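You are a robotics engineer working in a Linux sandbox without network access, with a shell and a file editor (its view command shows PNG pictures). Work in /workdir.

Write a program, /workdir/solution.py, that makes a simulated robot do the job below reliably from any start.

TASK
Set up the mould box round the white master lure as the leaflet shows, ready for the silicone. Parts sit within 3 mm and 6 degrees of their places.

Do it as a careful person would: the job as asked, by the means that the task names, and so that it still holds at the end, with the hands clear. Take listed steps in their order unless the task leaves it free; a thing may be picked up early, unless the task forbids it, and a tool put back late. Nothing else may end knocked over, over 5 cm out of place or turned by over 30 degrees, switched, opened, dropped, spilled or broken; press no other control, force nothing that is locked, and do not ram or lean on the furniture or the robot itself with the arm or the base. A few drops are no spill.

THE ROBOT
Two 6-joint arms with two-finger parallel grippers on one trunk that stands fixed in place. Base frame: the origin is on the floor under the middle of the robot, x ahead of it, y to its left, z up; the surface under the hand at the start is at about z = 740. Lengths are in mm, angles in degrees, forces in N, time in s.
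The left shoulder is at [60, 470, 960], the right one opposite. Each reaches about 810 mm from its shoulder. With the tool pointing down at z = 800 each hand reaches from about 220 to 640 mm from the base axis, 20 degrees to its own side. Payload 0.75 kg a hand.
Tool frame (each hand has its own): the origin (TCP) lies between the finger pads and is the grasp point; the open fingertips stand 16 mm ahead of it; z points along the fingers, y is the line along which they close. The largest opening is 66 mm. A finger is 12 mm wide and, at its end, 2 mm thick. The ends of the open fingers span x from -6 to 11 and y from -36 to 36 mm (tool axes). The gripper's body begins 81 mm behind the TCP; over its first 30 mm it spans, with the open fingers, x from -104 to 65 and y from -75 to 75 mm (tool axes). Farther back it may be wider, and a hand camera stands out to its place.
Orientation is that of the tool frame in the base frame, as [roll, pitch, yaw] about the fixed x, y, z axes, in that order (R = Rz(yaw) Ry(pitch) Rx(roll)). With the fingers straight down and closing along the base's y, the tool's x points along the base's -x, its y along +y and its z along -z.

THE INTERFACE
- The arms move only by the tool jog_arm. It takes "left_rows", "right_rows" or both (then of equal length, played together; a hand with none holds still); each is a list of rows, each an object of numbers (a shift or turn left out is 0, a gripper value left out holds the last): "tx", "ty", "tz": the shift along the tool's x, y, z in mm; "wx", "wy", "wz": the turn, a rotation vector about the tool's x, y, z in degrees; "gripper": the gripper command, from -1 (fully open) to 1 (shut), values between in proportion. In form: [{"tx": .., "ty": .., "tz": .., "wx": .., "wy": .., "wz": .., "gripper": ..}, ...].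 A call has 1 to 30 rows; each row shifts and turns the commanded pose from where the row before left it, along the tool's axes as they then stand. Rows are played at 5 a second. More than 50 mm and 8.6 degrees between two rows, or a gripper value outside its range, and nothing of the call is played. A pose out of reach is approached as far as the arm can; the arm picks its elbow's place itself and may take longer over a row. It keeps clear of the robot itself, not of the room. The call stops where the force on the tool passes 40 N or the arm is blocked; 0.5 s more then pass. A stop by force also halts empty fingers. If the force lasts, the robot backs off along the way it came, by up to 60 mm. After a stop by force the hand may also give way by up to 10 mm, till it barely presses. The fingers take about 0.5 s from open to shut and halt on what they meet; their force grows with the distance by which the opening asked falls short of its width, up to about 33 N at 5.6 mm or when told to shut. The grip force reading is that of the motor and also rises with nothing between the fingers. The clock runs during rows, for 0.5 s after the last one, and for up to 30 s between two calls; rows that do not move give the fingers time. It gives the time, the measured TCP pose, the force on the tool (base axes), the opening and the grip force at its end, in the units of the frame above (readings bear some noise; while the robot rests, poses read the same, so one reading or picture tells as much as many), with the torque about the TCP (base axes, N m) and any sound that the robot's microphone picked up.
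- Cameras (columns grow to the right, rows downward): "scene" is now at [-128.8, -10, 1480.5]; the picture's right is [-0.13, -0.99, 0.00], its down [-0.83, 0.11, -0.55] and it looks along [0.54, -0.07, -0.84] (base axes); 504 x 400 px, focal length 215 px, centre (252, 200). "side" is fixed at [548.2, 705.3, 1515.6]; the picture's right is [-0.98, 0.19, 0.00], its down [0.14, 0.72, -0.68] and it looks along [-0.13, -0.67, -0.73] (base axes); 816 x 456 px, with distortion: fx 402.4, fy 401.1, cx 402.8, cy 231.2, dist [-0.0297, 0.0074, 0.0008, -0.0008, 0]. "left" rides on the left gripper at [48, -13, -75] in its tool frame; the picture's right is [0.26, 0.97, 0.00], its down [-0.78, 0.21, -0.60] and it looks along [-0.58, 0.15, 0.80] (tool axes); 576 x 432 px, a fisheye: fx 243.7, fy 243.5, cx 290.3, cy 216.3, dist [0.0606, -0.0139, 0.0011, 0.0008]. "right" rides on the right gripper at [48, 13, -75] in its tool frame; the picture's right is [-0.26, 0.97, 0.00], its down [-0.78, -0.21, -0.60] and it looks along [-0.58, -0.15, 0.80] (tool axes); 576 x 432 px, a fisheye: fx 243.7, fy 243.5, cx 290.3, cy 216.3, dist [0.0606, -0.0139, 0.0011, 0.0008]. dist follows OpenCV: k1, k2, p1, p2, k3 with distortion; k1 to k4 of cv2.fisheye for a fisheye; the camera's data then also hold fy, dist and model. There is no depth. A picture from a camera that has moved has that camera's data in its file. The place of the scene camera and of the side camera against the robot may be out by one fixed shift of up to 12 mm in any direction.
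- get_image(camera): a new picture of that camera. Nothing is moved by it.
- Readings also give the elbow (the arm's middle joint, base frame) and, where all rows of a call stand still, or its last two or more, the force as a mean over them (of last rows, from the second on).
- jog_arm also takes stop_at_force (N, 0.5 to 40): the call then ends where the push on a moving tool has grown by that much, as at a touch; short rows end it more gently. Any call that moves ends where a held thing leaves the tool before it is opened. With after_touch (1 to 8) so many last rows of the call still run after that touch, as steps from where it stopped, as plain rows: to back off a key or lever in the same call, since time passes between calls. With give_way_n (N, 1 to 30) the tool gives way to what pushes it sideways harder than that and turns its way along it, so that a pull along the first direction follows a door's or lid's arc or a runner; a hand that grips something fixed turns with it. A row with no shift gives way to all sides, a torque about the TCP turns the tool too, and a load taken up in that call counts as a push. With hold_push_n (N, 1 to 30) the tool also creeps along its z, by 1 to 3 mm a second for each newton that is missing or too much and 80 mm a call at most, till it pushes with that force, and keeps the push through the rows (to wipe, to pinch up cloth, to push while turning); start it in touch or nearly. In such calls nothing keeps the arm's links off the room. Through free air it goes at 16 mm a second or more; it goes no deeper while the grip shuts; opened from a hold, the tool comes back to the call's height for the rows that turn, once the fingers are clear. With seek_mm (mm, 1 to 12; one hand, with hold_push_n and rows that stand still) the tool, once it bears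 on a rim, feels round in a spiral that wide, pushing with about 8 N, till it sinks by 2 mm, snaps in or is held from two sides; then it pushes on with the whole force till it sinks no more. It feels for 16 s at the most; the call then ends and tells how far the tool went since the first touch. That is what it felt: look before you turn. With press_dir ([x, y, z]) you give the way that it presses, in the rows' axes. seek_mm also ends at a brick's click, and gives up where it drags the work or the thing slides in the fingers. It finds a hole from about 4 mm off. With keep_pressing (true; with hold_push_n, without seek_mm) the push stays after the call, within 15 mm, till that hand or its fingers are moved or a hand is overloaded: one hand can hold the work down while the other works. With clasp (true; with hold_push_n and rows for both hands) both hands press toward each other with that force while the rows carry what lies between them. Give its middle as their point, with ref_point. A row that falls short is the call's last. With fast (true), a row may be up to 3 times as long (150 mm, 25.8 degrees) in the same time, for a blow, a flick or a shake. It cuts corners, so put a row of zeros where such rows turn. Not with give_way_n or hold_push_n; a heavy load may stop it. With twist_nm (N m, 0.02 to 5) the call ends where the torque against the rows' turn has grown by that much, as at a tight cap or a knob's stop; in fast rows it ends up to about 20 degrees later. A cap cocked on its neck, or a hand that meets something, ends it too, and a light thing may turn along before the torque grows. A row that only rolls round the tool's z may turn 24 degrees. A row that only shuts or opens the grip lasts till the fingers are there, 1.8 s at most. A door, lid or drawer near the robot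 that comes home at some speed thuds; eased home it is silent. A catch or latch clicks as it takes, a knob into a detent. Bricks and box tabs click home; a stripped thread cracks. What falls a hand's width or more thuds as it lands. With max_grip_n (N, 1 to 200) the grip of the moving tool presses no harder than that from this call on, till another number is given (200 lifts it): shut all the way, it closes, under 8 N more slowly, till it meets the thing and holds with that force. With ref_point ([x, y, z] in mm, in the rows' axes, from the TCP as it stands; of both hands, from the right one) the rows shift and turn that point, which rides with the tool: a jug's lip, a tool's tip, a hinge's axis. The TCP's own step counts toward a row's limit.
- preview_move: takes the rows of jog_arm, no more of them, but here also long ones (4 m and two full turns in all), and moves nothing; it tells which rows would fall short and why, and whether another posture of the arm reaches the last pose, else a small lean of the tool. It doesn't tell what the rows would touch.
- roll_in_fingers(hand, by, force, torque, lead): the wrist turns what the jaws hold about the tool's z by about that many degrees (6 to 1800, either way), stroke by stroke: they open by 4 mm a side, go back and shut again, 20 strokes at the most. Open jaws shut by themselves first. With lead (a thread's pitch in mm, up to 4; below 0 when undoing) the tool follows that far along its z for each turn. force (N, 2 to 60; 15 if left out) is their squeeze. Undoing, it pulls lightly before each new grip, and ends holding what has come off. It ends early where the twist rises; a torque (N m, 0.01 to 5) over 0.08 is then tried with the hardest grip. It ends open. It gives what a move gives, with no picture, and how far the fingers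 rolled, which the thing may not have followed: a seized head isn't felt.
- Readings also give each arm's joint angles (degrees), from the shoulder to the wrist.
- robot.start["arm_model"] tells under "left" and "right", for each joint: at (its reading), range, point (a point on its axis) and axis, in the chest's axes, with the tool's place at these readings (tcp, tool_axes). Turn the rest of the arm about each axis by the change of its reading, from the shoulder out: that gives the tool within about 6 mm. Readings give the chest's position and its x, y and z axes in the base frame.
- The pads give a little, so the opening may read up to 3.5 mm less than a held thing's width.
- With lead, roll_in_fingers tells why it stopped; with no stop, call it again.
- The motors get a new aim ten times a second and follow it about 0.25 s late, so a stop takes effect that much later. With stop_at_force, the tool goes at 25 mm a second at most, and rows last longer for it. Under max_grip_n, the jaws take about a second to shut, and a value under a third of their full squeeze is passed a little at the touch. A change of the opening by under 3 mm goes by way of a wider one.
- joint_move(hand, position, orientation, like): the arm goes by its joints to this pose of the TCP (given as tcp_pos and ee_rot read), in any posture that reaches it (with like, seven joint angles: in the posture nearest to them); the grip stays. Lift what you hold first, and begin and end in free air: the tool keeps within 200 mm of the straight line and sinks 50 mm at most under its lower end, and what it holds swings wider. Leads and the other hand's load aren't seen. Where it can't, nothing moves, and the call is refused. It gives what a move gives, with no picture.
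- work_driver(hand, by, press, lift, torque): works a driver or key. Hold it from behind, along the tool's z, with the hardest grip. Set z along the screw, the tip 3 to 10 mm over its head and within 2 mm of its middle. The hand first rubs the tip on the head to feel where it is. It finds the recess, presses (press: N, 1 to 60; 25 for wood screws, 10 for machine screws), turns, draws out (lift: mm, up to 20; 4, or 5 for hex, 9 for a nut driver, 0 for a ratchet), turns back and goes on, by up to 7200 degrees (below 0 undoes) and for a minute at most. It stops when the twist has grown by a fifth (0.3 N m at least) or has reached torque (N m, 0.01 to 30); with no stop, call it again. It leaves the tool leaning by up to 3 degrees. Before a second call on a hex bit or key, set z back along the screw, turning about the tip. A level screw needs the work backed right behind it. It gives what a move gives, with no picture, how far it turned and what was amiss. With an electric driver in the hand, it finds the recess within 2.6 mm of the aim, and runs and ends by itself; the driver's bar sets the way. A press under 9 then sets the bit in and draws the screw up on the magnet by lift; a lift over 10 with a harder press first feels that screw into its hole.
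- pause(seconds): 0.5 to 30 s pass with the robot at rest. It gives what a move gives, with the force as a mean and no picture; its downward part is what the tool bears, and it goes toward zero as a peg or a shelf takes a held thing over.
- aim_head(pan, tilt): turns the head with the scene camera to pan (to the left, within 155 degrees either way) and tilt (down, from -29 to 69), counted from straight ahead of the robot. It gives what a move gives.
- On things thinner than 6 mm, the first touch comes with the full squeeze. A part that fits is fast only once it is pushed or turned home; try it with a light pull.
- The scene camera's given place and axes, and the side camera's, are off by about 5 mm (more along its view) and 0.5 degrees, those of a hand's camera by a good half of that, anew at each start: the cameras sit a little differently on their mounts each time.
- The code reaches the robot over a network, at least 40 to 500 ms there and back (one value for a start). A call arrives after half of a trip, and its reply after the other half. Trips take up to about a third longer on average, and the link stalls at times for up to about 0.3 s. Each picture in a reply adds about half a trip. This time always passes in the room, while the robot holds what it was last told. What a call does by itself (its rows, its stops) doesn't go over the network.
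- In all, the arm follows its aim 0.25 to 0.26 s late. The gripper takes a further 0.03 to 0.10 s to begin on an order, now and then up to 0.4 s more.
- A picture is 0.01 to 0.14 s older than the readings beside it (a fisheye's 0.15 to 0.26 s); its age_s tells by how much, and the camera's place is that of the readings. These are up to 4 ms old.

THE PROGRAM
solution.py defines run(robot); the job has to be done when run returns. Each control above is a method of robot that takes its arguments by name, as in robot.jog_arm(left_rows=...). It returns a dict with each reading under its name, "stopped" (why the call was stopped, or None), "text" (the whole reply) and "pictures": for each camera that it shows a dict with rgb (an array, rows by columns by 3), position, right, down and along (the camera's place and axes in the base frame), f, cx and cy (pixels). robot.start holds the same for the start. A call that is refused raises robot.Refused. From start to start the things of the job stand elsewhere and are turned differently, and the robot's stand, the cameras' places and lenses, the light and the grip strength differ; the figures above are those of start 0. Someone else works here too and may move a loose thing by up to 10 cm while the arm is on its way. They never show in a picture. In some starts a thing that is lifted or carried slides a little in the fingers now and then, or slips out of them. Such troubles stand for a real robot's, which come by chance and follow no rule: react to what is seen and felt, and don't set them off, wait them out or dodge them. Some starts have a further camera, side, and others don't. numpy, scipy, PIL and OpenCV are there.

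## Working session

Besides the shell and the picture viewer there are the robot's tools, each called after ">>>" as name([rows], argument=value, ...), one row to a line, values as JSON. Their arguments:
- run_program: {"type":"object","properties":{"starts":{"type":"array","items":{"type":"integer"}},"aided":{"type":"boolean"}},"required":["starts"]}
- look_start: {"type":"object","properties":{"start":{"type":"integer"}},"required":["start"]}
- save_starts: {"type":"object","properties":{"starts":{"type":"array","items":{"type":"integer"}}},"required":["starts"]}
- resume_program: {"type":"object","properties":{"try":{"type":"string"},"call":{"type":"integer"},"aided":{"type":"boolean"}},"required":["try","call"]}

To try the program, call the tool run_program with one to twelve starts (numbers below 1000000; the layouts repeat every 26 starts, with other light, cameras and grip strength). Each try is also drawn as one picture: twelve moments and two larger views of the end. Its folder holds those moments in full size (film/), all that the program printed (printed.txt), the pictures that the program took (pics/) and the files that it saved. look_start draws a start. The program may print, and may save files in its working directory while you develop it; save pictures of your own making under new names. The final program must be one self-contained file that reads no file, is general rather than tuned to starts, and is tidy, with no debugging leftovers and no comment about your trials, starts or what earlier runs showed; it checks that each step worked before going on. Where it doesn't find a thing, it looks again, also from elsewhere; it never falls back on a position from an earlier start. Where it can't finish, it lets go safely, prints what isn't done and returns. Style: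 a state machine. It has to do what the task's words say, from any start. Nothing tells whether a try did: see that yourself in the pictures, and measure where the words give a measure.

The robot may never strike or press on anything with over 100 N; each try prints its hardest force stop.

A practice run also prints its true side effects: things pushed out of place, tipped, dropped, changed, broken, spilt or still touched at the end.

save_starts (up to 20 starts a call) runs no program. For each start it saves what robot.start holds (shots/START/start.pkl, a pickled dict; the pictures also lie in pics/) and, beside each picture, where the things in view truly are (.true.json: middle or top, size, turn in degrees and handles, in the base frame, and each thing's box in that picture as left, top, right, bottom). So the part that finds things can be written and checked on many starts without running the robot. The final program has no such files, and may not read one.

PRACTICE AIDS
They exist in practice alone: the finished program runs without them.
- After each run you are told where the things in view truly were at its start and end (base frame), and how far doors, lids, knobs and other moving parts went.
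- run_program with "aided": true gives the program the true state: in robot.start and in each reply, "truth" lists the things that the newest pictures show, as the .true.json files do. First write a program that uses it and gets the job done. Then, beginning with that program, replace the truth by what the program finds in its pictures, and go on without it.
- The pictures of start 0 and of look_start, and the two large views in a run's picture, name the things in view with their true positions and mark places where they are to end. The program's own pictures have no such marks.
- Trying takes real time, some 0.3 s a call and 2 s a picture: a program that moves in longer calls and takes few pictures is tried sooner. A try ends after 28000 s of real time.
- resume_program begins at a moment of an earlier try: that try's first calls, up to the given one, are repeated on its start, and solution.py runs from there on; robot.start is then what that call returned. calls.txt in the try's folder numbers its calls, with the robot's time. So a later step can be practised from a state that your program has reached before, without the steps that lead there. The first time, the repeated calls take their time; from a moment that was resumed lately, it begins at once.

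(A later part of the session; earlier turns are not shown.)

View /workdir/tmp/a.png

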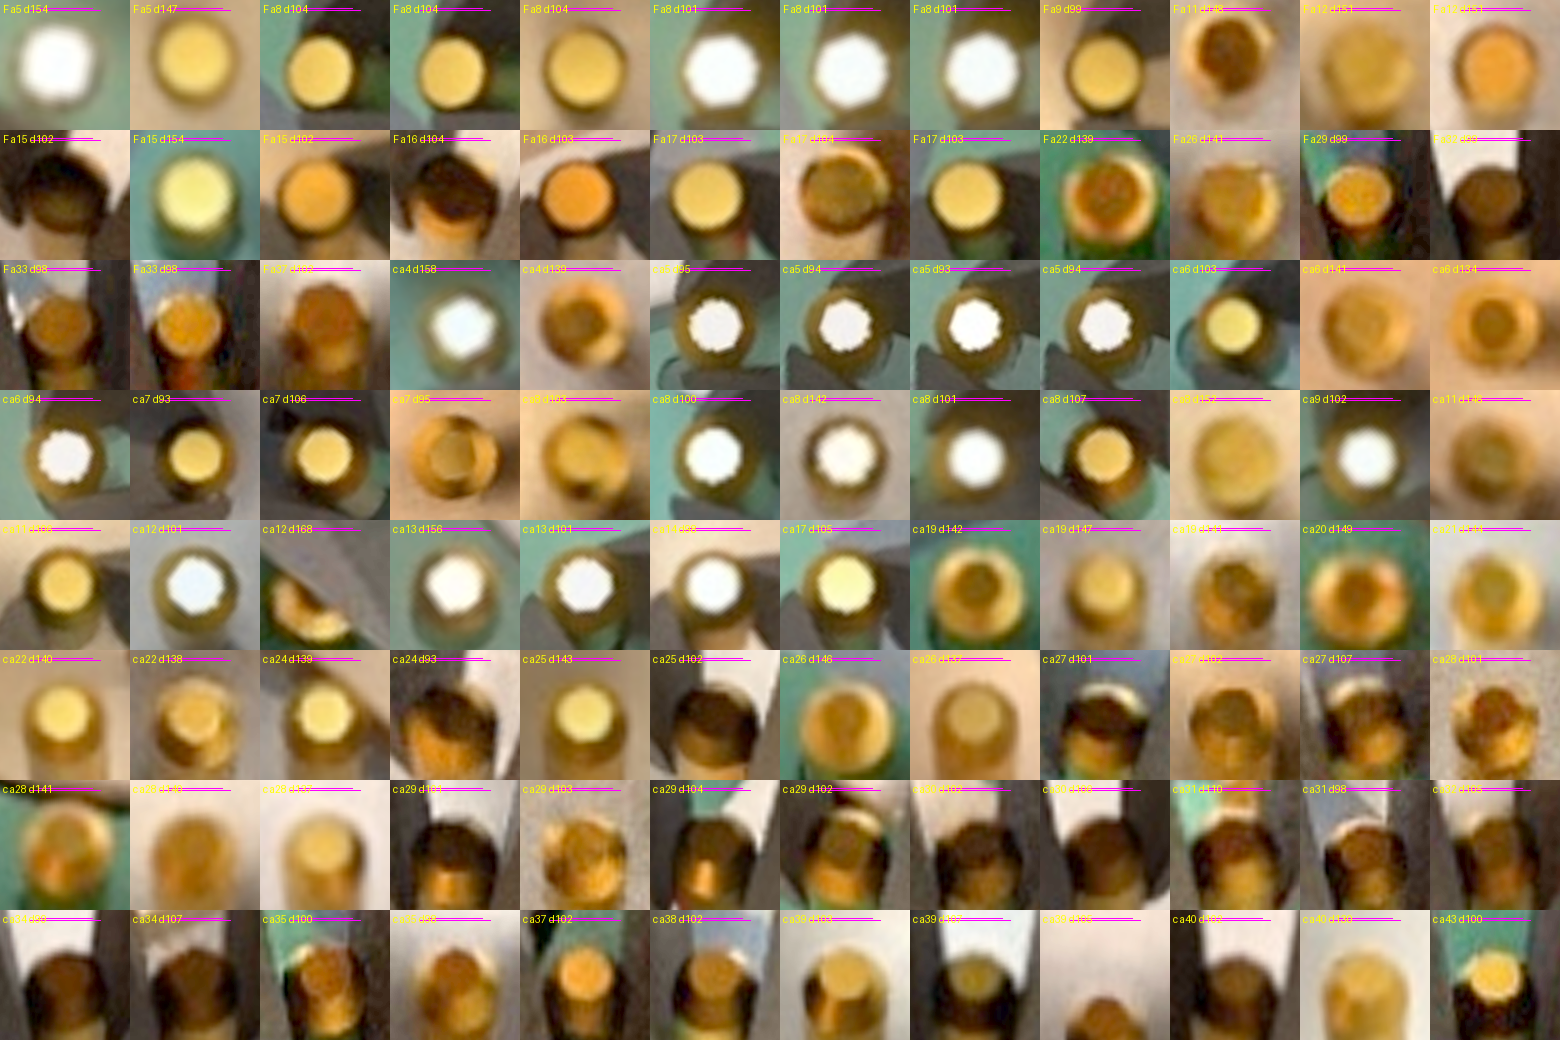

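```bash
cd /workdir; cat build.sh; wc -l parts/*; cat parts/10_math.py parts/20_shapes.py parts/25_parts.py
```

```text
#!/bin/bash
cd /workdir; if [ "$1" = final ]; then cat parts/[0-8]*.py > solution.py; else cat parts/[0-9]*.py > solution.py; echo "DEV.update($1)" >> solution.py; fi; python3 -m py_compile solution.py && wc -l solution.py
   169 parts/10_math.py
   156 parts/20_shapes.py
   104 parts/25_parts.py
   173 parts/30_vision.py
   221 parts/40_scene.py
   176 parts/50_arm.py
    92 parts/55_calibration.py
   240 parts/57_finder.py
   321 parts/60_planner.py
   565 parts/70_job.py
   119 parts/90_dev.py
  2336 total
import collections
import copy
import enum
import itertools

import cv2
import numpy as np
from scipy.ndimage import gaussian_filter1d
from scipy.optimize import linear_sum_assignment
from scipy.spatial import ConvexHull
from scipy.spatial.distance import cdist
from scipy.spatial.transform import Rotation

cv2.setNumThreads(1)
RNG = np.random.default_rng(0)

# ---------------------------------------------------------------- poses (mm, degrees)

X, Y, Z = np.eye(3)
FLAT = np.array([1, 1, 0, 0, 0, 1])
norm = np.linalg.norm


def unit(v):
    return v / (norm(v, axis=-1, keepdims=True) + 1e-12)


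def rot(w):
    return cv2.Rodrigues(np.radians(np.asarray(w, float)))[0]


def rx(a):
    return rot(X * a)


def ry(a):
    return rot(Y * a)


def rz(a):
    return rot(Z * a)


def rotvec(R):
    return np.degrees(Rotation.from_matrix(R).as_rotvec())


def pose(R=None, p=(0, 0, 0)):
    T = np.eye(4)
    if R is not None:
        T[:3, :3] = R
    T[:3, 3] = p
    return T


def shift(*p):
    return pose(None, np.hstack(p))


def inv(T):
    return pose(T[:3, :3].T, -T[:3, :3].T @ T[:3, 3])


def apply(T, points):
    return np.asarray(points, float) @ T[:3, :3].T + T[:3, 3]


def step(d):
    """The pose that shifts by d[:3] and turns by d[3:]."""
    return pose(rot(d[3:]), d[:3])


def gap(A, B):
    """The step that leads from pose A to pose B, in A's axes."""
    D = inv(A) @ B
    return np.r_[D[:3, 3], rotvec(D[:3, :3])]


def nudge(T, d):
    """T shifted and turned about its own origin, along the base's axes."""
    return pose(rot(d[3:]) @ T[:3, :3], T[:3, 3] + d[:3])


def heading(v):
    return np.degrees(np.arctan2(v[1], v[0]))


def angle(a, b):
    return np.degrees(np.arccos(np.clip(unit(a) @ unit(b), -1, 1)))


def wrap(a):
    return (a + 180.) % 360. - 180.


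def ramp(x, low, high):
    return np.clip((x - low) / (high - low), 0, 1)


def turn_onto(a, b):
    """The least rotation that takes direction a to direction b."""
    return rot(unit(np.cross(a, b)) * angle(a, b))


# ---------------------------------------------------------------- the arms' kinematics

HANDS = {'left': -1, 'right': 1}
DOWN = np.diag([-1., 1, -1])
UPPER_ARM, ELBOW_BEND, FOREARM, WRIST_TO_TCP = 305.85, 11.225, 300., 199.75


def shoulder(hand):
    return np.array([60., -470. * HANDS[hand], 960.])


def links(hand, q):
    """The tool's pose, each joint's axis, and a point on each axis."""
    s, base = HANDS[hand], shoulder(hand)
    waist = rz(s * q[0])
    fore = waist @ ry(q[1] + q[2])
    rolled = fore @ rz(s * q[3])
    R = rolled @ ry(q[4]) @ rz(s * q[5])
    elbow = base + waist @ ry(q[1] + ELBOW_BEND)[:, 2] * UPPER_ARM
    wrist = elbow + fore[:, 2] * FOREARM
    axes = np.array([s * Z, waist[:, 1], waist[:, 1], s * fore[:, 2], rolled[:, 1], s * R[:, 2]])
    return pose(R, wrist + R[:, 2] * WRIST_TO_TCP), axes, np.array([base, base, elbow, wrist, wrist, wrist])


def forward(hand, q):
    return links(hand, q)[0]


def inverse(hand, T):
    """Joint angles for one tool pose or a stack of them; the elbow is straight where a pose is out of reach."""
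    s = HANDS[hand]
    w = T[..., :3, 3] - T[..., :3, 2] * WRIST_TO_TCP - shoulder(hand)
    c = np.clip(((w * w).sum(-1) - UPPER_ARM ** 2 - FOREARM ** 2) / (2 * UPPER_ARM * FOREARM), -1, 1)
    bend, waist = np.arccos(c), np.arctan2(w[..., 1], w[..., 0])
    lean = (np.arctan2(np.hypot(w[..., 0], w[..., 1]), w[..., 2])
            - np.arctan2(FOREARM * np.sin(bend), UPPER_ARM + FOREARM * c))
    across = np.stack([-np.sin(waist), np.cos(waist), 0 * waist], -1)
    fore = np.stack([np.cos(waist) * np.sin(lean + bend), np.sin(waist) * np.sin(lean + bend), np.cos(lean + bend)], -1)
    M = np.stack([np.cross(across, fore), across, fore], -2) @ T[..., :3, :3]
    q = np.stack([s * waist, lean, bend, s * np.arctan2(M[..., 1, 2], M[..., 0, 2]),
                  np.arccos(np.clip(M[..., 2, 2], -1, 1)), s * np.arctan2(M[..., 2, 1], -M[..., 2, 0])], -1)
    return np.degrees(q) + (0, -ELBOW_BEND, ELBOW_BEND, 0, 0, 0)


def strain(q, slack=0.):
    """How awkward postures are; infinite beyond the joints' ranges, at full stretch or with a straight wrist."""
    waist, lean, elbow, roll, pitch, spin = np.moveaxis(q, -1, 0)
    fold = 110 + 8 * np.cos(np.radians(spin))
    room = np.min([115 - np.abs(waist), 68.8 - lean, elbow - 23, 150 - elbow, 125 - np.abs(roll), pitch - 18, fold - pitch,
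                   166 - np.abs(spin)], 0)
    cost = (np.maximum([(48 - elbow) / 18, (40 - pitch) / 18, (lean - 64) / 3], 0) ** 2).sum(0) + .3 * (spin / 170) ** 4
    return np.where(room + slack > 0, cost, np.inf)


def gravity_load(hand, q):
    """The torque (N m) that the arm's own weight puts on each joint."""
    T, axes, points = links(hand, q)
    masses = ((1, .8, .3 * points[1] + .7 * points[2]), (2, .75, .4 * points[2] + .6 * points[3]),
              (5, .75, apply(T, (-20, 0, -100))))
    load = np.zeros(6)
    for last, mass, at in masses:
        load[:last + 1] += (np.cross(at - points, -9.81e-3 * mass * Z) * axes).sum(1)[:last + 1]
    return load


# ---------------------------------------------------------------- shapes

class Solid:
    """A convex piece of a shape."""

    def __init__(self, points):
        hull = ConvexHull(np.asarray(points, float))
        self.planes = np.unique(hull.equations.round(4), axis=0)
        self.points = hull.points[hull.vertices]
        self.middle = (self.points.min(0) + self.points.max(0)) / 2
        self.radius = norm(self.points - self.middle, axis=1).max()

    def distance(self, points):
        return (points @ self.planes[:, :3].T + self.planes[:, 3]).max(-1)

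    def hides(self, eye, points, grow=0.):
        """Which of the points lie behind this solid as seen from the eye."""
        hidden = np.zeros(len(points), bool)
        near = norm(np.cross(unit(points - eye), self.middle - eye), axis=1) < self.radius + 3 * abs(grow)
        if near.any():
            a = self.planes[:, :3] @ eye + self.planes[:, 3] - grow
            b = points[near] @ self.planes[:, :3].T + self.planes[:, 3] - grow
            t = a / (a - b + 1e-12)
            enter = np.where(a > 0, np.where(b < 0, t, 9), 0).max(1)
            hidden[near] = enter < np.where((a <= 0) & (b > 0), t, 1).min(1)
        return hidden


def block(xs, ys, zs):
    return Solid(list(itertools.product(xs, ys, zs)))


def rectangle(x, y, at=(0, 0)):
    return np.array([(x, -y), (x, y), (-x, y), (-x, -y)], float) + at


def circle(radius, at=(0, 0), count=16):
    a = np.arange(count) * 2 * np.pi / count
    return radius * np.c_[np.cos(a), np.sin(a)] + at


def crease(a, b, face, other, spacing=2.5):
    """Samples along an edge: point, direction and the normals of the faces that meet there."""
    a, b = np.asarray(a, float), np.asarray(b, float)
    count = max(1, int(round(norm(b - a) / spacing)))
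    along = (np.arange(count)[:, None] + .5) / count
    return np.hstack([a + along * (b - a), np.tile(np.r_[unit(b - a), face, other], (count, 1))])


def rim(outline, z, face=Z, spacing=2.5):
    """The creases round an anticlockwise outline; a clockwise one is the rim of a hole."""
    ends = np.c_[outline, np.full(len(outline), z)]
    return np.vstack([crease(a, b, face, unit(np.cross(b - a, Z)), spacing) for a, b in zip(ends, np.roll(ends, -1, 0))])


def prism(outline, low, high, spacing=2.5, upright_spacing=2.5):
    outline = np.asarray(outline, float)
    sides = unit(np.cross(np.c_[np.roll(outline, -1, 0) - outline, np.zeros(len(outline))], Z))
    upright = [crease((*p, low), (*p, high), a, b, upright_spacing)
               for p, a, b in zip(outline, sides, np.roll(sides, 1, 0)) if np.cross(b, a)[2] > .5]
    return np.vstack([rim(outline, high, Z, spacing), rim(outline, low, -Z, spacing), *upright])


def rounded(creases, by):
    """The creases drawn in as far as rounded edges seem to be."""
    face, other = creases[:, 6:9], creases[:, 9:]
    return np.hstack([creases[:, :3] - by * (face + other) / (1 + (face * other).sum(1, keepdims=True)), creases[:, 3:]])


def apply_to_creases(T, creases):
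    return np.hstack([apply(T, creases[:, :3]), (creases[:, 3:].reshape(-1, 3) @ T[:3, :3].T).reshape(-1, 9)])


def polyhedron(points, spacing=1.5):
    """The creases of the convex body round the points."""
    hull = ConvexHull(points)
    faces = hull.equations[:, :3]
    return np.vstack([crease(*hull.points[np.delete(hull.simplices[i], k)], faces[i], faces[j], spacing)
                      for i, around in enumerate(hull.neighbors) for k, j in enumerate(around)
                      if i < j and faces[i] @ faces[j] < .9999])


def skin_of(rings):
    """Pairs of neighbouring points, each with its normal, on the smooth body through a stack of closed rings."""
    normals = unit(np.cross(np.roll(rings, -1, 1) - np.roll(rings, 1, 1), np.gradient(rings, axis=0)))
    grid = np.dstack([rings, normals])
    return np.vstack([np.dstack([grid, np.roll(grid, 1, 1)]).reshape(-1, 12),
                      np.dstack([grid[1:, ::4], grid[:-1, ::4]]).reshape(-1, 12)])


class Shape:
    """What a thing looks like and the room it takes: creases, a smooth skin, convex solids."""

    def __init__(self, solids, creases=(), skin=()):
        self.solids = solids
        self.creases = np.vstack([np.zeros((0, 12)), *creases])
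        self.skin = np.vstack([np.zeros((0, 12)), *skin])
        self.corners = np.vstack([s.points for s in solids])
        self.radius = norm(self.corners, axis=1).max()

    def hides(self, eye, points, grow=0.):
        return np.any([s.hides(eye, points, grow) for s in self.solids], 0)

    def outline(self, eye):
        """Points and directions of the edges seen from the eye, and which of them border the background."""
        c = self.creases
        sight = unit(eye - c[:, :3])
        front = np.c_[(sight * c[:, 6:9]).sum(1), (sight * c[:, 9:]).sum(1)]
        sharp = (c[:, 6:9] * c[:, 9:]).sum(1) < .6
        seen = (front.max(1) > .02) & (sharp | (front.min(1) < 0) | (c[:, 6:9] == c[:, 9:]).all(1))
        a, b = (((eye - self.skin[:, i:i + 3]) * self.skin[:, i + 3:i + 6]).sum(1) for i in (0, 6))
        grazed = a * b < 0
        share = (a[grazed] / (a - b)[grazed])[:, None]
        contour = self.skin[grazed, :6] * (1 - share) + self.skin[grazed, 6:] * share
        points = np.vstack([c[seen, :3], contour[:, :3]])
        outward = np.vstack([c[seen, 6:9] + c[seen, 9:], contour[:, 3:]])
        along = np.vstack([c[seen, 3:6], unit(np.cross(eye - contour[:, :3], contour[:, 3:]))])
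        along[(np.cross(along, points - eye) * outward).sum(1) < 0] *= -1
        border = np.r_[front[seen].min(1) < 0, np.ones(grazed.sum(), bool)]
        clear = ~self.hides(eye, points, -.5)
        return points[clear], along[clear], border[clear]


def finger_solids(side):
    """One finger, with the inner face of its tip at y = 0."""
    blade = [(-1.2, 0, 16), (9, 0, 16), (-1.2, 1.5, 16), (9.4, 1.5, 16),
             (-27, 7, -57.5), (20, 5.4, -39.5), (21, 24.5, -41.5), (-8, 28, -59.5), (20, 7.5, -59.5)]
    knuckle = [(x, y, z) for x, z in circle(10.5, (17.5, -51), 12) for y in (7, 28.5)]
    root = list(itertools.product((-22, 19.5), (7.3, 29), (-57.5, -82)))
    return [Solid(np.array(points) * (1, side, 1)) for points in (blade, knuckle, root)]


FINGERS = {side: Shape(finger_solids(side)) for side in (1, -1)}
TIP, CAMERA_AT = np.array([4., 0, 16]), np.array([48.2, 12.8, -74.5])
HAND_BODY = Shape([block((-32, 32), (-78, 78), (-112, -80)), block((-106, 0), (-26, 26), (-140, -90)),
                   block((-46, 46), (-46, 46), (-300, -100)), block((32, 68), (-31, 31), (-106, -70))])


def at_tip(d):
    """A step about the point between the fingertips, in the tool's axes."""
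    return shift(TIP) @ step(d) @ shift(-TIP)


def finger_poses(tool, opening):
    return [(FINGERS[side], tool @ shift(0, side * opening / 2, 0)) for side in (1, -1)]


def finger_outline(opening):
    """The finger edges that stand out against the background in the hand's own camera."""
    lines = []
    for side in (1, -1):
        edges = [((-2.94, .52, 10.5), (-24.7, 6.48, -51.5)), ((9.83, 1.55, 12.5), (16.85, 16.64, -22.5))]
        lines += [crease(*((np.array(e) + (0, opening / 2, 0)) * (1, side, 1)), X, X, 1.5) for e in edges]
    return Shape([block((0, 1), (0, 1), (90, 91))], lines)


# ---------------------------------------------------------------- the parts, each about its own middle

TABLE, BOARD = 740., 749.
PLATE_TOP, RECESS_DEPTH, SOCKET_DEPTH = 11.25, 2.3, 11.
SOCKETS = [(x, y) for x in (103, -103) for y in (32, -32)]
BED_TOP, HOLE_DEPTH, POCKET_DEPTH, LURE_RISE = 8., 8.5, 6., 1.1
BED_RISE = 2 * BED_TOP - RECESS_DEPTH
HOLES = [(x, y) for x in (-79, 66.2) for y in (19, -19)]
CAVITY_X = [-84.5, -83, -80, -76, -70, -62, -54, -45, -35, -25, -12, 0, 15, 30, 45, 58, 62, 65]
CAVITY_LEFT = [1.2, 3.5, 7.2, 9.9, 12.3, 14.7, 16.6, 18.6, 20.6, 21.2, 20.1, 18.4, 15.2, 11.8, 8.5, 5.5, 4.2, 1.8]
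CAVITY_RIGHT = [-.8, -2.8, -5.5, -7.8, -11, -14.4, -16.4, -17.1, -17.5, -17.6, -17.2, -16.8, -14.6, -12, -9.6, -7.1, -5.4, -2.4]
# The lure's cross-sections: x, the middle in y, half the width, half the height.
LURE_SECTIONS = np.array([
    [-74.4, -73, -70, -65, -58, -48, -36, -22, -8, 8, 25, 42, 56, 65.7, 71.1, 74],
    [-1.8, -1.4, -.8, -.7, -1.3, -1.8, -1, .1, -.1, -.8, -1.7, -2.4, -2.6, -2.5, -2.2, -1.9],
    [1, 2.9, 5.8, 8.7, 11.7, 14.8, 16.8, 18.4, 18, 16.7, 13.2, 9.5, 7.3, 5.5, 4.1, 1.3],
    [1, 2.5, 4.2, 5.7, 7, 8.2, 8.8, 9.4, 9.1, 8.4, 7.1, 5.5, 4.2, 3.2, 2.2, .7]])


def plate_shape():
    top, floor = PLATE_TOP, PLATE_TOP - RECESS_DEPTH
    solids = [block((-135, 135), (-60, 60), (-top, top - SOCKET_DEPTH)), block((-92.5, 92.5), (-29.5, 29.5), (0, floor)),
              block((-100.5, 100.5), (-21.5, 21.5), (0, floor))]
    creases = [prism(rectangle(135, 60), -top, top, 4)]
    for s in (1, -1):
        solids += [block((-135, 135), (s * 42.5, s * 60), (0, top)), block((s * 113.5, s * 135), (-60, 60), (0, top)),
                   block((-92.5, 92.5), (s * 29.5, s * 60), (0, top)), block((s * 100.5, s * 135), (-21.5, 21.5), (0, top))]
        for a, b, inward in (((-90, 29.5), (90, 29.5), -Y), ((100.5, -20), (100.5, 20), -X)):
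            a, b = s * np.array(a), s * np.array(b)
            creases += [crease((*a, floor), (*b, floor), s * inward, s * inward, 4),
                        crease((*a, top), (*b, top), -s * inward, -s * inward, 4)]
    for x, y in SOCKETS:
        edge = rim(rectangle(10.5, 10.5, (x, y))[::-1], top)
        creases.append(edge[(np.abs(edge[:, 0]) > 100.5) | (np.abs(edge[:, 1]) > 29.5)])
    return Shape(solids, creases)


def bed_shape():
    corner = [(100, 21), (92.1, 21), (92.1, 29)]
    half = [(x, -y) for x, y in corner[::-1]] + corner
    cavity = list(zip(CAVITY_X, CAVITY_LEFT)) + list(zip(CAVITY_X, CAVITY_RIGHT))[::-1]
    pocket = [(69.2, 4.7), (98.5, 10.6), (98.5, -10.6), (69.2, -4.7)]
    holes = [cavity, pocket] + [circle(5, at)[::-1] for at in HOLES]
    return Shape([block((-100, 100), (-21, 21), (-8, 8)), block((-92.1, 92.1), (-29, 29), (-8, 8))],
                 [prism(half + [(-x, -y) for x, y in half], -8, 8, 3)] + [rim(np.array(h), BED_TOP, Z, 3) for h in holes])


def lure_shape():
    """The lure as it lies on level ground, its tail a little down."""
    x, a = np.r_[-74.4, -74, np.arange(-73, 74, 2), 73.7, 74], np.arange(24) * np.pi / 12
    middle, width, height = (np.interp(x, LURE_SECTIONS[0], row)[:, None] for row in LURE_SECTIONS[1:])
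    bulge = 1 + .07 * np.sin(2 * a) ** 2
    rings = np.stack([x[:, None] + 0 * a, middle + width * np.cos(a) * bulge, height * np.sin(a) * bulge], -1) @ ry(2).T
    return Shape([Solid(rings[i:j:4, ::3].reshape(-1, 3) * (1, .92, .92)) for i, j in ((1, 46), (45, 78))],
                 skin=[skin_of(rings)])


def wedge_shape():
    points = np.array([(x, side * y, z - 9.5) for side in (1, -1) for x, y, z in (
        (-14.2, 3.8, 0), (14, 10.1, 0), (-14.2, 3.8, 9.9), (14, 10.1, 12.4), (-13.1, 2.8, 14.4), (12.3, 8, 18.8))])
    return Shape([Solid(points)], [polyhedron(points)])


def peg_shape():
    def ring(radius, z):
        return np.c_[circle(radius), np.full(16, z)]
    shoulder_rim = rim(circle(4.45), 8.6)
    shoulder_rim[:, 6:9] = unit(shoulder_rim[:, 9:] + .7 * Z)
    return Shape([Solid(np.vstack([ring(4.1, -10.5), ring(4.4, 8.6), ring(2.7, 10.7)]))],
                 [rim(circle(4.15), -10.5, -Z), shoulder_rim, rim(circle(2.7), 10.7)],
                 [skin_of(np.array([ring(4.1 + .25 * k, -10 + 18 * k) for k in np.linspace(0, 1, 13)]))])


def post_shape():
    side = [(9.85, -9.85), (9.85, -3.2), (5.4, -3.2), (5.4, 3.2), (9.85, 3.2)]
    outline = [(rz(90 * k) @ (x, y, 0))[:2] for k in range(4) for x, y in side]
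    bars = [block((s * 3.2, s * 9.85), (t * 3.2, t * 9.85), (-31, 31)) for s in (1, -1) for t in (1, -1)]
    return Shape([block((-5.4, 5.4), (-5.4, 5.4), (-31, 31))] + bars, [rounded(prism(outline, -31, 31, 1.5, 4), .2)])


def wall_shape(half):
    points = np.array([(s * x, t * y, z) for s in (1, -1) for t in (1, -1) for z in (25, -25)
                       for x, y in ((half - 1.3, 2.3), (half, 1.3))])
    return Shape([Solid(points)], [rounded(polyhedron(points, 2.5), .17)])


def board_shape(fittings):
    """A wooden board, its top at z = 0, with blocks (x, y, half length, half width, height) on it."""
    boxes = [((0, 0, 145, 120), -9, 0)] + [(f[:4], 0, f[4]) for f in fittings]
    return Shape([block((x - a, x + a), (y - b, y + b), (low, high)) for (x, y, a, b), low, high in boxes],
                 [prism(rectangle(a, b, (x, y)), low, high, 4) for (x, y, a, b), low, high in boxes])


PLATE, BED = plate_shape(), bed_shape()
LURE, WEDGE, PEG, POST = lure_shape(), wedge_shape(), peg_shape(), post_shape()
LONG_WALL, SHORT_WALL = wall_shape(97.1), wall_shape(26.1)
PARTS_BOARD = board_shape([(100, 0, 15, 90, 7)])
WALLS_BOARD = board_shape([(-85, 0, 21, 105, 7)] + [(x + side * 7, end * y, 4, 15, 12) for side in (1, -1) for end in (1, -1)
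                                                    for x, y in ((-15, 55), (50, 60), (115, 60))])
LANDMARKS = {'plate': PLATE, 'parts board': PARTS_BOARD, 'walls board': WALLS_BOARD}
RACK = [(kind, pose(rz(-90), (x, y, 28))) for kind, x, y in (
    ('short wall', -15, 55), ('short wall', -15, -55), ('long wall', 50, 0), ('long wall', 115, 0))]
```

```bash
cd /workdir; cat parts/30_vision.py parts/40_scene.py
```

```text
# ---------------------------------------------------------------- pictures

class View:
    """A picture with its lens and the camera's pose in the base frame."""

    def __init__(self, picture):
        self.rgb = np.ascontiguousarray(picture['rgb'][..., :3])
        self.focal = np.array([picture['f'], picture.get('fy', picture['f'])])
        self.centre = np.array([picture['cx'], picture['cy']])
        self.fisheye = picture.get('model') == 'fisheye'
        self.dist = np.array(picture.get('dist', np.zeros(4)), float)[:4] * (1, 1, self.fisheye, self.fisheye)
        u, _, vt = np.linalg.svd(np.column_stack([picture['right'], picture['down'], picture['along']]))
        self.pose = pose(u @ vt, picture['position'])
        self.tone = np.log(cv2.GaussianBlur(self.rgb.astype(np.float32), (0, 0), .7) + 40)
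        self.arm, self.joints, self.opening, self.mount = None, None, 0., np.eye(4)

    def _stretch(self, t):
        return 1 + np.polyval([*self.dist[::-1], 0], t * t)

    def image_of(self, points):
        """Pixels of points in the camera's own frame."""
        r = np.hypot(points[..., 0], points[..., 1]) + 1e-9
        t = np.arctan2(r, points[..., 2])
        t = np.minimum(t, 1.5) if self.fisheye else np.tan(np.minimum(t, 1.2))
        return points[..., :2] * (t * self._stretch(t) / r)[..., None] * self.focal + self.centre

    def project(self, points):
        return self.image_of(apply(inv(self.pose), points))

    def rays(self, pixels):
        x = (np.asarray(pixels, float) - self.centre) / self.focal
        t = r = norm(x, axis=-1) + 1e-9
        for _ in range(6):
            t = r / self._stretch(t)
        t = t if self.fisheye else np.arctan(t)
        return np.concatenate([x * (np.sin(t) / r)[..., None], np.cos(t)[..., None]], -1) @ self.pose[:3, :3].T

    def on_plane(self, pixels, z):
        rays = self.rays(pixels)
        return self.eye + rays * ((z - self.eye[2]) / np.minimum(rays[..., 2], -1e-3))[..., None]

    @property
    def eye(self):
        return self.pose[:3, 3]

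    @property
    def tool(self):
        return self.pose @ inv(self.mount)

    def colours(self, pixels):
        """Redness, yellowness and lightness at the pixels, as logarithms."""
        red, green, blue = np.moveaxis(np.log(np.exp(sample(self.tone, pixels)) - 30), -1, 0)
        return np.stack([red - green, green - blue, blue], -1)

    def framed(self, pixels, margin=4):
        height, width = self.rgb.shape[:2]
        inside = ((pixels >= margin) & (pixels < (width - 1 - margin, height - 1 - margin))).all(-1)
        return inside & (norm(pixels - self.centre, axis=-1) < (1.15 * self.focal[0] - margin if self.fisheye else 1e4))

    def sees(self, points, blockers=(), grow=1.2):
        """Which points are in the picture and hidden neither by the fingers nor by the blockers."""
        seen = self.framed(self.project(points))
        for shape, T in [*(finger_poses(self.tool, self.opening) if self.arm else ()), *blockers]:
            if seen.any():
                local = inv(T)
                seen[seen] = ~shape.hides(apply(local, self.eye), apply(local, points[seen]), grow)
        return seen


def sample(image, pixels):
    pixels = pixels.astype(np.float32)
    return cv2.remap(image, pixels[..., 0], pixels[..., 1], cv2.INTER_LINEAR, borderMode=cv2.BORDER_REPLICATE)


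class Edges:
    """The edges that a shape at pose T shows in a view, and how they shift with that pose."""

    def __init__(self, view, shape, T, blockers=(), most=500):
        points, along, border = shape.outline(apply(inv(T), view.eye))
        keep = np.flatnonzero(view.sees(apply(T, points), blockers))
        keep = keep[np.linspace(0, len(keep) - 1, min(most, len(keep))).astype(int)]
        points, along, M = points[keep], along[keep], inv(view.pose) @ T
        self.view, self.points, self.border, self.count = view, points, border[keep], len(keep)
        self.pixels = view.image_of(apply(M, points))
        slopes = np.stack([view.image_of(apply(M, points + .01 * e)) - self.pixels for e in np.eye(3)], -1) / .01
        self.tangent = unit(np.einsum('nij,nj->ni', slopes, along))
        self.normal = self.tangent[:, ::-1] * (1, -1)
        moves = np.einsum('ni,nij->nj', self.normal, slopes)
        self.jacobian = np.hstack([moves, np.radians(np.cross(points, moves))])
        _, cell, crowd = np.unique((self.pixels // 2.5) @ (1, 1e4), return_inverse=True, return_counts=True)
        self.share = 1 / crowd[cell]

    def strength(self, reach):
        """How much the picture changes across each edge, at offsets of half a pixel up to the reach."""
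        offsets = np.arange(-reach - 1, reach + 1.01, .5)
        at = self.pixels[:, None] + offsets[:, None] * self.normal[:, None]
        tone = sum(sample(self.view.tone, at + k * self.tangent[:, None]) for k in (-1.3, 0, 1.3)) / 3
        slope = (tone[:, 4:] - tone[:, :-4]) / 2
        grey = slope.mean(2)
        return offsets[2:-2], np.sqrt(grey ** 2 + 4 * ((slope - grey[..., None]) ** 2).mean(2))

    def nearest(self, reach):
        """Offset and strength of the picture's edge nearest to each of the shape's."""
        offsets, E = self.strength(reach + 1)
        peak = (E[:, 1:-1] >= E[:, :-2]) & (E[:, 1:-1] > E[:, 2:])
        merit = peak * np.minimum(E[:, 1:-1], 2 * CLEAR_EDGE) * np.exp(-(offsets[1:-1] / reach) ** 2)
        k, i = merit.argmax(1) + 1, np.arange(self.count)
        a, b, c = E[i, k - 1], E[i, k], E[i, k + 1]
        return offsets[k] + .25 * (a - c) / np.minimum(a - 2 * b + c, -1e-6), b * (merit.max(1) > 0)


CLEAR_EDGE = .05


class Match:
    """A shape's pose as found in pictures, with how well it is pinned down and borne out."""

    def __init__(self, T, information=np.zeros((6, 6)), score=0., count=0):
        self.pose, self.information, self.score, self.count = T, information, score, count


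def search(shape, T, views, spread, blockers=(), scales=(1, .5, .25), count=1500):
    """Tries poses round T, spread as given (columns: one-sigma steps), for the one richest in edges."""
    for scale in scales:
        tries = RNG.normal(size=(count, spread.shape[1])) @ spread.T * scale * RNG.uniform(.3, 1.3, (count, 1))
        tries[0], merit, seen = 0, np.zeros(count), 0
        for view in views:
            edges = Edges(view, shape, T, blockers, 200)
            if edges.count:
                moved = tries @ edges.jacobian.T
                reach = int(min(45, np.percentile(np.abs(moved[:100]), 98) + 3))
                E = gaussian_filter1d(np.minimum(edges.strength(reach)[1] / (2 * CLEAR_EDGE), 1), max(1, reach / 6), 1)
                index = np.clip(np.round((moved + reach) * 2).astype(int), 0, E.shape[1] - 1)
                merit += E[np.arange(edges.count), index] @ edges.share
                seen += edges.share.sum()
        T = T @ step(tries[merit.argmax()])
    return Match(T, score=merit.max() / (seen + 10), count=seen)


def refine(shape, T, views, spread, blockers=(), reaches=(4, 3, 2, 2), anchor=None):
    """Draws the shape's edges onto the pictures' by robust least squares, within the spread."""
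    held = np.zeros(spread.shape[1]) if anchor is None else np.linalg.lstsq(spread, gap(anchor, T), rcond=None)[0]
    for reach in reaches:
        edges = [e for e in (Edges(view, shape, T, blockers) for view in views) if e.count]
        if sum(e.count for e in edges) < 8:
            return Match(T)
        offset, strength = np.hstack([e.nearest(reach) for e in edges])
        J, share = np.vstack([e.jacobian for e in edges]), np.hstack([e.share for e in edges])
        A, d = J @ spread, np.zeros(spread.shape[1])
        for _ in range(6):
            weight = share * np.minimum(strength / CLEAR_EDGE, 1) ** 2 / (1 + ((offset - A @ d) / (.3 * reach)) ** 2) ** 2
            d = np.linalg.solve(A.T @ (A * weight[:, None]) + np.eye(len(d)), A.T @ (weight * offset) - held)
        T, held = T @ step(spread @ d), held + d
    agrees = (np.abs(offset - A @ d) < .9) * np.minimum(strength / CLEAR_EDGE, 1)
    return Match(T, J.T @ (J * weight[:, None]), np.average(agrees, weights=share), len(agrees))


def locate(shape, T, views, spread, blockers=(), tries=1):
    matches = [refine(shape, search(shape, T, views, spread, blockers).pose, views, spread, blockers, anchor=T)
               for _ in range(tries)]
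    return max(matches, key=lambda m: m.score)


def spread_about(T, frame, sigmas):
    """Steps of the pose T that shift it along, and turn it about, the axes of another frame."""
    columns = [gap(T, frame @ step(np.eye(6)[i] * .01) @ inv(frame) @ T) * s / .01 for i, s in enumerate(sigmas) if s]
    return np.array(columns).T


def upright_spread(T, sigmas):
    return spread_about(T, shift(T[:3, 3]), sigmas)


# ---------------------------------------------------------------- kinds of part and how they are gripped

RISE = 45.
Pinch = collections.namedtuple('Pinch', 'at facings width cost tilts', defaults=[55])


class Kind:
    """A kind of part.

    rims: the heights over its seat at which it passes an edge; pinches: where and how it may be gripped;
    skews, rolls: the angles by which the fingers may be askew to it, about the vertical and about its length;
    drop: the height from which it may be left to settle; pitch: the angle at which it is fed in, one corner first;
    blind: the cost of a grip that shows the camera no end of it.
    """

    def __init__(self, name, shape, rims, symmetries, pinches, skews=(), rolls=(), drop=0, pitch=0, blind=0):
        self.name, self.shape, self.rims, self.drop, self.pitch, self.wall = name, shape, rims, drop, pitch, 'wall' in name
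        self.skews, self.rolls = ([0] + [sign * a for a in angles for sign in (1, -1)] for angles in (skews, rolls))
        self.rise = max(RISE, rims[0] + 14)
        self.symmetries = np.array([pose(R) for R in symmetries])
        cloud = np.vstack([shape.corners, shape.creases[::2, :3], shape.skin[::20, :3]])
        chosen = [0]
        while len(chosen) < 60:
            chosen.append(norm(cloud[:, None] - cloud[chosen], axis=2).min(1).argmax())
        self.cloud = cloud[chosen]
        choices = [(pinch, facing, tilt) for pinch in pinches for facing in pinch.facings
                   for tilt in range(-pinch.tilts, pinch.tilts + 1, 5)]
        self.grips = np.array([pose(facing @ ry(tilt) @ DOWN, pinch.at) @ shift(-TIP) for pinch, facing, tilt in choices])
        self.widths = np.array([pinch.width for pinch, _, _ in choices])
        sights = np.array([apply(inv(grip), self.cloud) for grip in self.grips]) - CAMERA_AT
        aside = np.degrees(np.arctan2(sights[..., 0], sights[..., 2])).max(1)
        self.grip_costs = np.array([pinch.cost for pinch, _, _ in choices]) + blind * ramp(aside, 4, 14)


def turns(count):
    return [rz(360 * i / count) for i in range(count)]


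def wall_pinches(along_top, lying):
    """Grips on a wall's top edge, and across its face for when it lies flat."""
    return ([Pinch((x, 0, z), turns(1), 4.6, abs(x) / 60 + (z - 10) / 10) for x in along_top for z in (10, 15)]
            + [Pinch((x, y, 0), [rx(90) @ R for R in turns(2)], 50, 6 - y, tilts) for x in lying for y, tilts in ((1.5, 10), (0, 35))])


ACROSS, ALONG, SKEWS = turns(2), turns(4)[1::2], (15, 30, 45)
BELLY_UP = [R @ ry(2) @ rx(180) @ ry(-2) for R in ACROSS]
KINDS = {kind.name: kind for kind in (
    Kind('bed', BED, [RECESS_DEPTH], turns(1), [Pinch((x, 0, -1), ACROSS, 58, abs(x) / 15) for x in (0, 15, -15, 35, -35)],
         rolls=(5, 10), drop=3),
    Kind('lure', LURE, [7], turns(1),
         [Pinch((x, y, z), facings, width, abs(x + 18) / 12) for z, facings in ((-4, ACROSS), (4, BELLY_UP))
          for x, y, width in ((-12, 0, 36), (-25, 0, 37), (4, -.5, 34), (-50, -1.5, 30), (24, -1.5, 28))], skews=SKEWS, drop=6, blind=1),
    Kind('wedge', WEDGE, [POCKET_DEPTH], turns(1), [Pinch((2, 0, 0), ACROSS, 17, 0), Pinch((0, 0, 0), ALONG, 28, 0)], skews=SKEWS[:2]),
    Kind('peg', PEG, [HOLE_DEPTH], turns(24), [Pinch((x, 0, 2), turns(1), 8.3, abs(x) / 4, 75) for x in (0, 1.5, -1.5)]),
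    Kind('post', POST, [SOCKET_DEPTH + BED_RISE, SOCKET_DEPTH], turns(4) + [R @ rx(180) for R in turns(4)],
         [Pinch((0, 0, z), turns(1), 19.7, cost, 90) for z, cost in ((13, 0), (19, .3), (3, .8))] + [Pinch((0, 0, 0), [rx(90)], 62, 6, 90)],
         skews=SKEWS),
    Kind('long wall', LONG_WALL, [62 - SOCKET_DEPTH, BED_RISE], turns(2), wall_pinches((-75, -60, -45, -20, 0, 20, 45), (0, 35, -35)),
         skews=SKEWS[:1], rolls=(4, 8), pitch=3.8, blind=3),
    Kind('short wall', SHORT_WALL, [62 - SOCKET_DEPTH, BED_RISE], turns(2), wall_pinches((0, 8, -8, 16, -16), (0, 14, -14)),
         skews=SKEWS[:1], pitch=12))}


class Part:
    """A part with its pose, the fixture that it moves with, and the place that it has been put in."""

    def __init__(self, kind, T, on=None):
        self.kind, self.pose, self.on, self.place = KINDS[kind], T, on, None


class Place:
    """Where a part belongs, in the frame of the plate or of the bed."""

    def __init__(self, kind, on, at, yaws=(0,)):
        self.kind, self.on, self.poses, self.part = KINDS[kind], on, [pose(rz(yaw), at) for yaw in yaws], None

    def outward(self, base):
        return unit(base[:3, :2] @ self.poses[0][:2, 3])


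def places_in_order():
    """The leaflet's steps after the plate, each a list of places."""
    return [[Place('bed', 'plate', (0, 0, PLATE_TOP - RECESS_DEPTH + 8), (0, 180))],
            [Place('lure', 'bed', (-9.5, 2, BED_TOP + LURE_RISE))],
            [Place('wedge', 'bed', (83.9, 0, BED_TOP - POCKET_DEPTH + 9.5))],
            [Place('peg', 'bed', (x, y, BED_TOP - HOLE_DEPTH + 10.5)) for x, y in HOLES],
            [Place('post', 'plate', (x, y, PLATE_TOP - SOCKET_DEPTH + 31)) for x, y in SOCKETS],
            [Place('long wall', 'plate', (0, y, PLATE_TOP + 25)) for y in (32, -32)],
            [Place('short wall', 'plate', (x, 0, PLATE_TOP + 25), (90,)) for x in (103, -103)]]


# ---------------------------------------------------------------- the table and what is in the way on it

def finger_cloud():
    points = np.vstack([polyhedron(solid.points, 5 if i == 0 else 12)[:, :3] for i, solid in enumerate(FINGERS[1].solids)])
    return np.vstack([FINGERS[1].solids[0].points, points[np.unique((points / 5).round(), axis=0, return_index=True)[1]]])


FINGER_CLOUD = finger_cloud()
HAND_BALLS = np.array([(x, y, -96, 16) for x in (-16, 16) for y in np.linspace(-62, 62, 7)]
                      + [(x, y, z, 18) for x, z in ((-88, -108), (-74, -122)) for y in (-8, 8)]
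                      + [(-45, 0, -122, 24), (0, 0, -130, 42), (0, 0, -170, 42), (0, 0, -205, 46)], float)
FINGER_BALLS = np.array([(4, 1, 12, 6), (3.5, 2.5, 3, 8), (2.5, 5, -9, 10.5), (1, 9, -24, 15), (0, 14, -42, 21), (0, 18, -64, 25)])
GUARD_BALLS = np.array([(0, 0, -40, 72), (-90, 0, -125, 38), (0, 0, -200, 46)], float)
LEAFLET_HALF, LEAFLET_LENGTH, LEAFLET_LEAN = 208., 290., 25.
LEAFLET = Shape([Solid([(x, y, z) for y in (-LEAFLET_HALF, LEAFLET_HALF)
                        for x, _, z in (0 * X, 220 * X, ry(LEAFLET_LEAN) @ Z * LEAFLET_LENGTH)])],
                [apply_to_creases(pose(ry(LEAFLET_LEAN - 90)), rim(rectangle(LEAFLET_LENGTH / 2, LEAFLET_HALF, (LEAFLET_LENGTH / 2, 0)), 0, Z, 6))])
TABLE_WIDTH, TABLE_CORNER = 1200., 180.
TABLE_OUTLINE = np.array([(0, 0), (560, 0), (560, TABLE_WIDTH), *circle(TABLE_CORNER, (TABLE_CORNER, TABLE_WIDTH - TABLE_CORNER), 24)[6:13]])
ROOM = Shape([Solid([(x * (1 + (x == 560)), y, z) for x, y in TABLE_OUTLINE for z in (-60, 0)]), block((-600, 1200), (-100, 0), (-60, 900))],
             [edge[None] for edge in rim(TABLE_OUTLINE, 0, Z, 8) if edge[0] < 559])
ROBOT = Shape([block((-600, 135), (-700, 700), (0, 865))])


def from_robot(tools):
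    """How far the hand stays outside the zone that the robot keeps free round its own stand."""
    x, _, z = np.moveaxis(tools[..., :3, :3] @ GUARD_BALLS[:, :3].T + tools[..., :3, 3:], -2, 0)
    return (np.hypot(np.maximum(x - 160, 0), np.maximum(z - 850, 0)) - GUARD_BALLS[:, 3]).min(-1)


def hand_balls(opening):
    """Middles and radii of balls that take in either hand, in its tool frame."""
    half = np.vstack([FINGER_BALLS + (0, opening / 2, 0, 0), (50, 13, -88, 18)])
    return np.vstack([HAND_BALLS, half, half * (1, -1, 1, 1)])


class Scene:
    """What is known to stand where."""

    def __init__(self):
        self.fixtures = {'robot': (ROBOT, np.eye(4))}
        self.parts, self.dropped = [], set()
        self.steps = places_in_order()

    @property
    def places(self):
        return sum(self.steps, [])

    def next_places(self):
        """The empty places of the first step that is not done."""
        return next(filter(None, ([place for place in places if not place.part] for places in self.steps)), [])

    def parts_of(self, kind):
        return [part for part in self.parts if part.kind is kind]

    def pose_of(self, fixture):
        return self.fixtures[fixture][1]

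    def move(self, fixture, T):
        """Takes a fixture to a new pose, with the parts on it."""
        shape, old = self.fixtures[fixture]
        self.fixtures[fixture] = shape, T
        for part in self.parts:
            if part.on == fixture:
                part.pose = T @ inv(old) @ part.pose

    def base_of(self, place):
        return self.pose_of('plate') if place.on == 'plate' else self.parts_of(KINDS['bed'])[0].pose

    def seats(self, place):
        return [self.base_of(place) @ T for T in place.poses]

    def assembly(self):
        """The plate and the upper edges of what is seated in it, as one shape, and the parts that went into that."""
        parts = [part for part in self.parts if part.place and part.place.on == 'plate']
        solids, creases = list(PLATE.solids), [PLATE.creases]
        for part in parts:
            T = inv(self.pose_of('plate')) @ part.pose
            edges = apply_to_creases(T, part.kind.shape.creases)
            solids += [Solid(apply(T, solid.points)) for solid in part.kind.shape.solids]
            creases.append(edges[edges[:, 2] > edges[:, 2].max() - 1])
        return Shape(solids, creases), parts

    def things(self, but=()):
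        """Shape and pose of everything, leaving out the named fixtures and the given parts."""
        return ([thing for name, thing in self.fixtures.items() if name not in but]
                + [(part.kind.shape, part.pose) for part in self.parts if part not in but])


class Obstacles:
    """Convex solids in the base frame, for quick distances."""

    def __init__(self, things):
        solids = [(solid, T) for shape, T in things for solid in shape.solids]
        self.planes = [solid.planes @ inv(T) for solid, T in solids]
        corners = [apply(T, solid.points) for solid, T in solids]
        self.low, self.high = np.array([c.min(0) for c in corners]), np.array([c.max(0) for c in corners])

    def distance(self, points, within=25.):
        """Each point's distance from the nearest solid, up to a limit."""
        found = np.full(len(points), within)
        for i in np.flatnonzero(((points.min(0) - within < self.high) & (points.max(0) + within > self.low)).all(1)):
            outside = np.maximum(self.low[i] - points, points - self.high[i]).max(1)
            near = outside < found
            if near.any():
                d = (points[near] @ self.planes[i][:, :3].T + self.planes[i][:, 3]).max(1)
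                found[near] = np.minimum(found[near], np.maximum(d, outside[near]))
        return found

    def floor(self, points):
        """The height of the highest surface at each point's x and y."""
        found = np.zeros(len(points))
        for planes, low, high in zip(self.planes, self.low, self.high):
            inside = np.flatnonzero(((points[:, :2] > low[:2]) & (points[:, :2] < high[:2])).all(1))
            if len(inside):
                up = planes[:, 2] > -1e-3
                z = -(points[inside, :2] @ planes[:, :2].T + planes[:, 3]) / np.where(up, np.maximum(planes[:, 2], 1e-3), planes[:, 2])
                top = z[:, up].min(1)
                found[inside] = np.maximum(found[inside], top * (top > z[:, ~up].max(1)))
        return found

    def from_fingers(self, tools, opening):
        points = np.vstack([(FINGER_CLOUD + (0, opening / 2, 0)) * (1, side, 1) for side in (1, -1)])
        return self.distance(np.vstack([apply(T, points) for T in tools])).min()

    def from_body(self, hand, tools):
        balls = np.vstack([HAND_BALLS, (50, 13 * HANDS[hand], -88, 18)])
        return (self.distance(np.vstack([apply(T, balls[:, :3]) for T in tools]), 70) - np.tile(balls[:, 3], len(tools))).min()
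```

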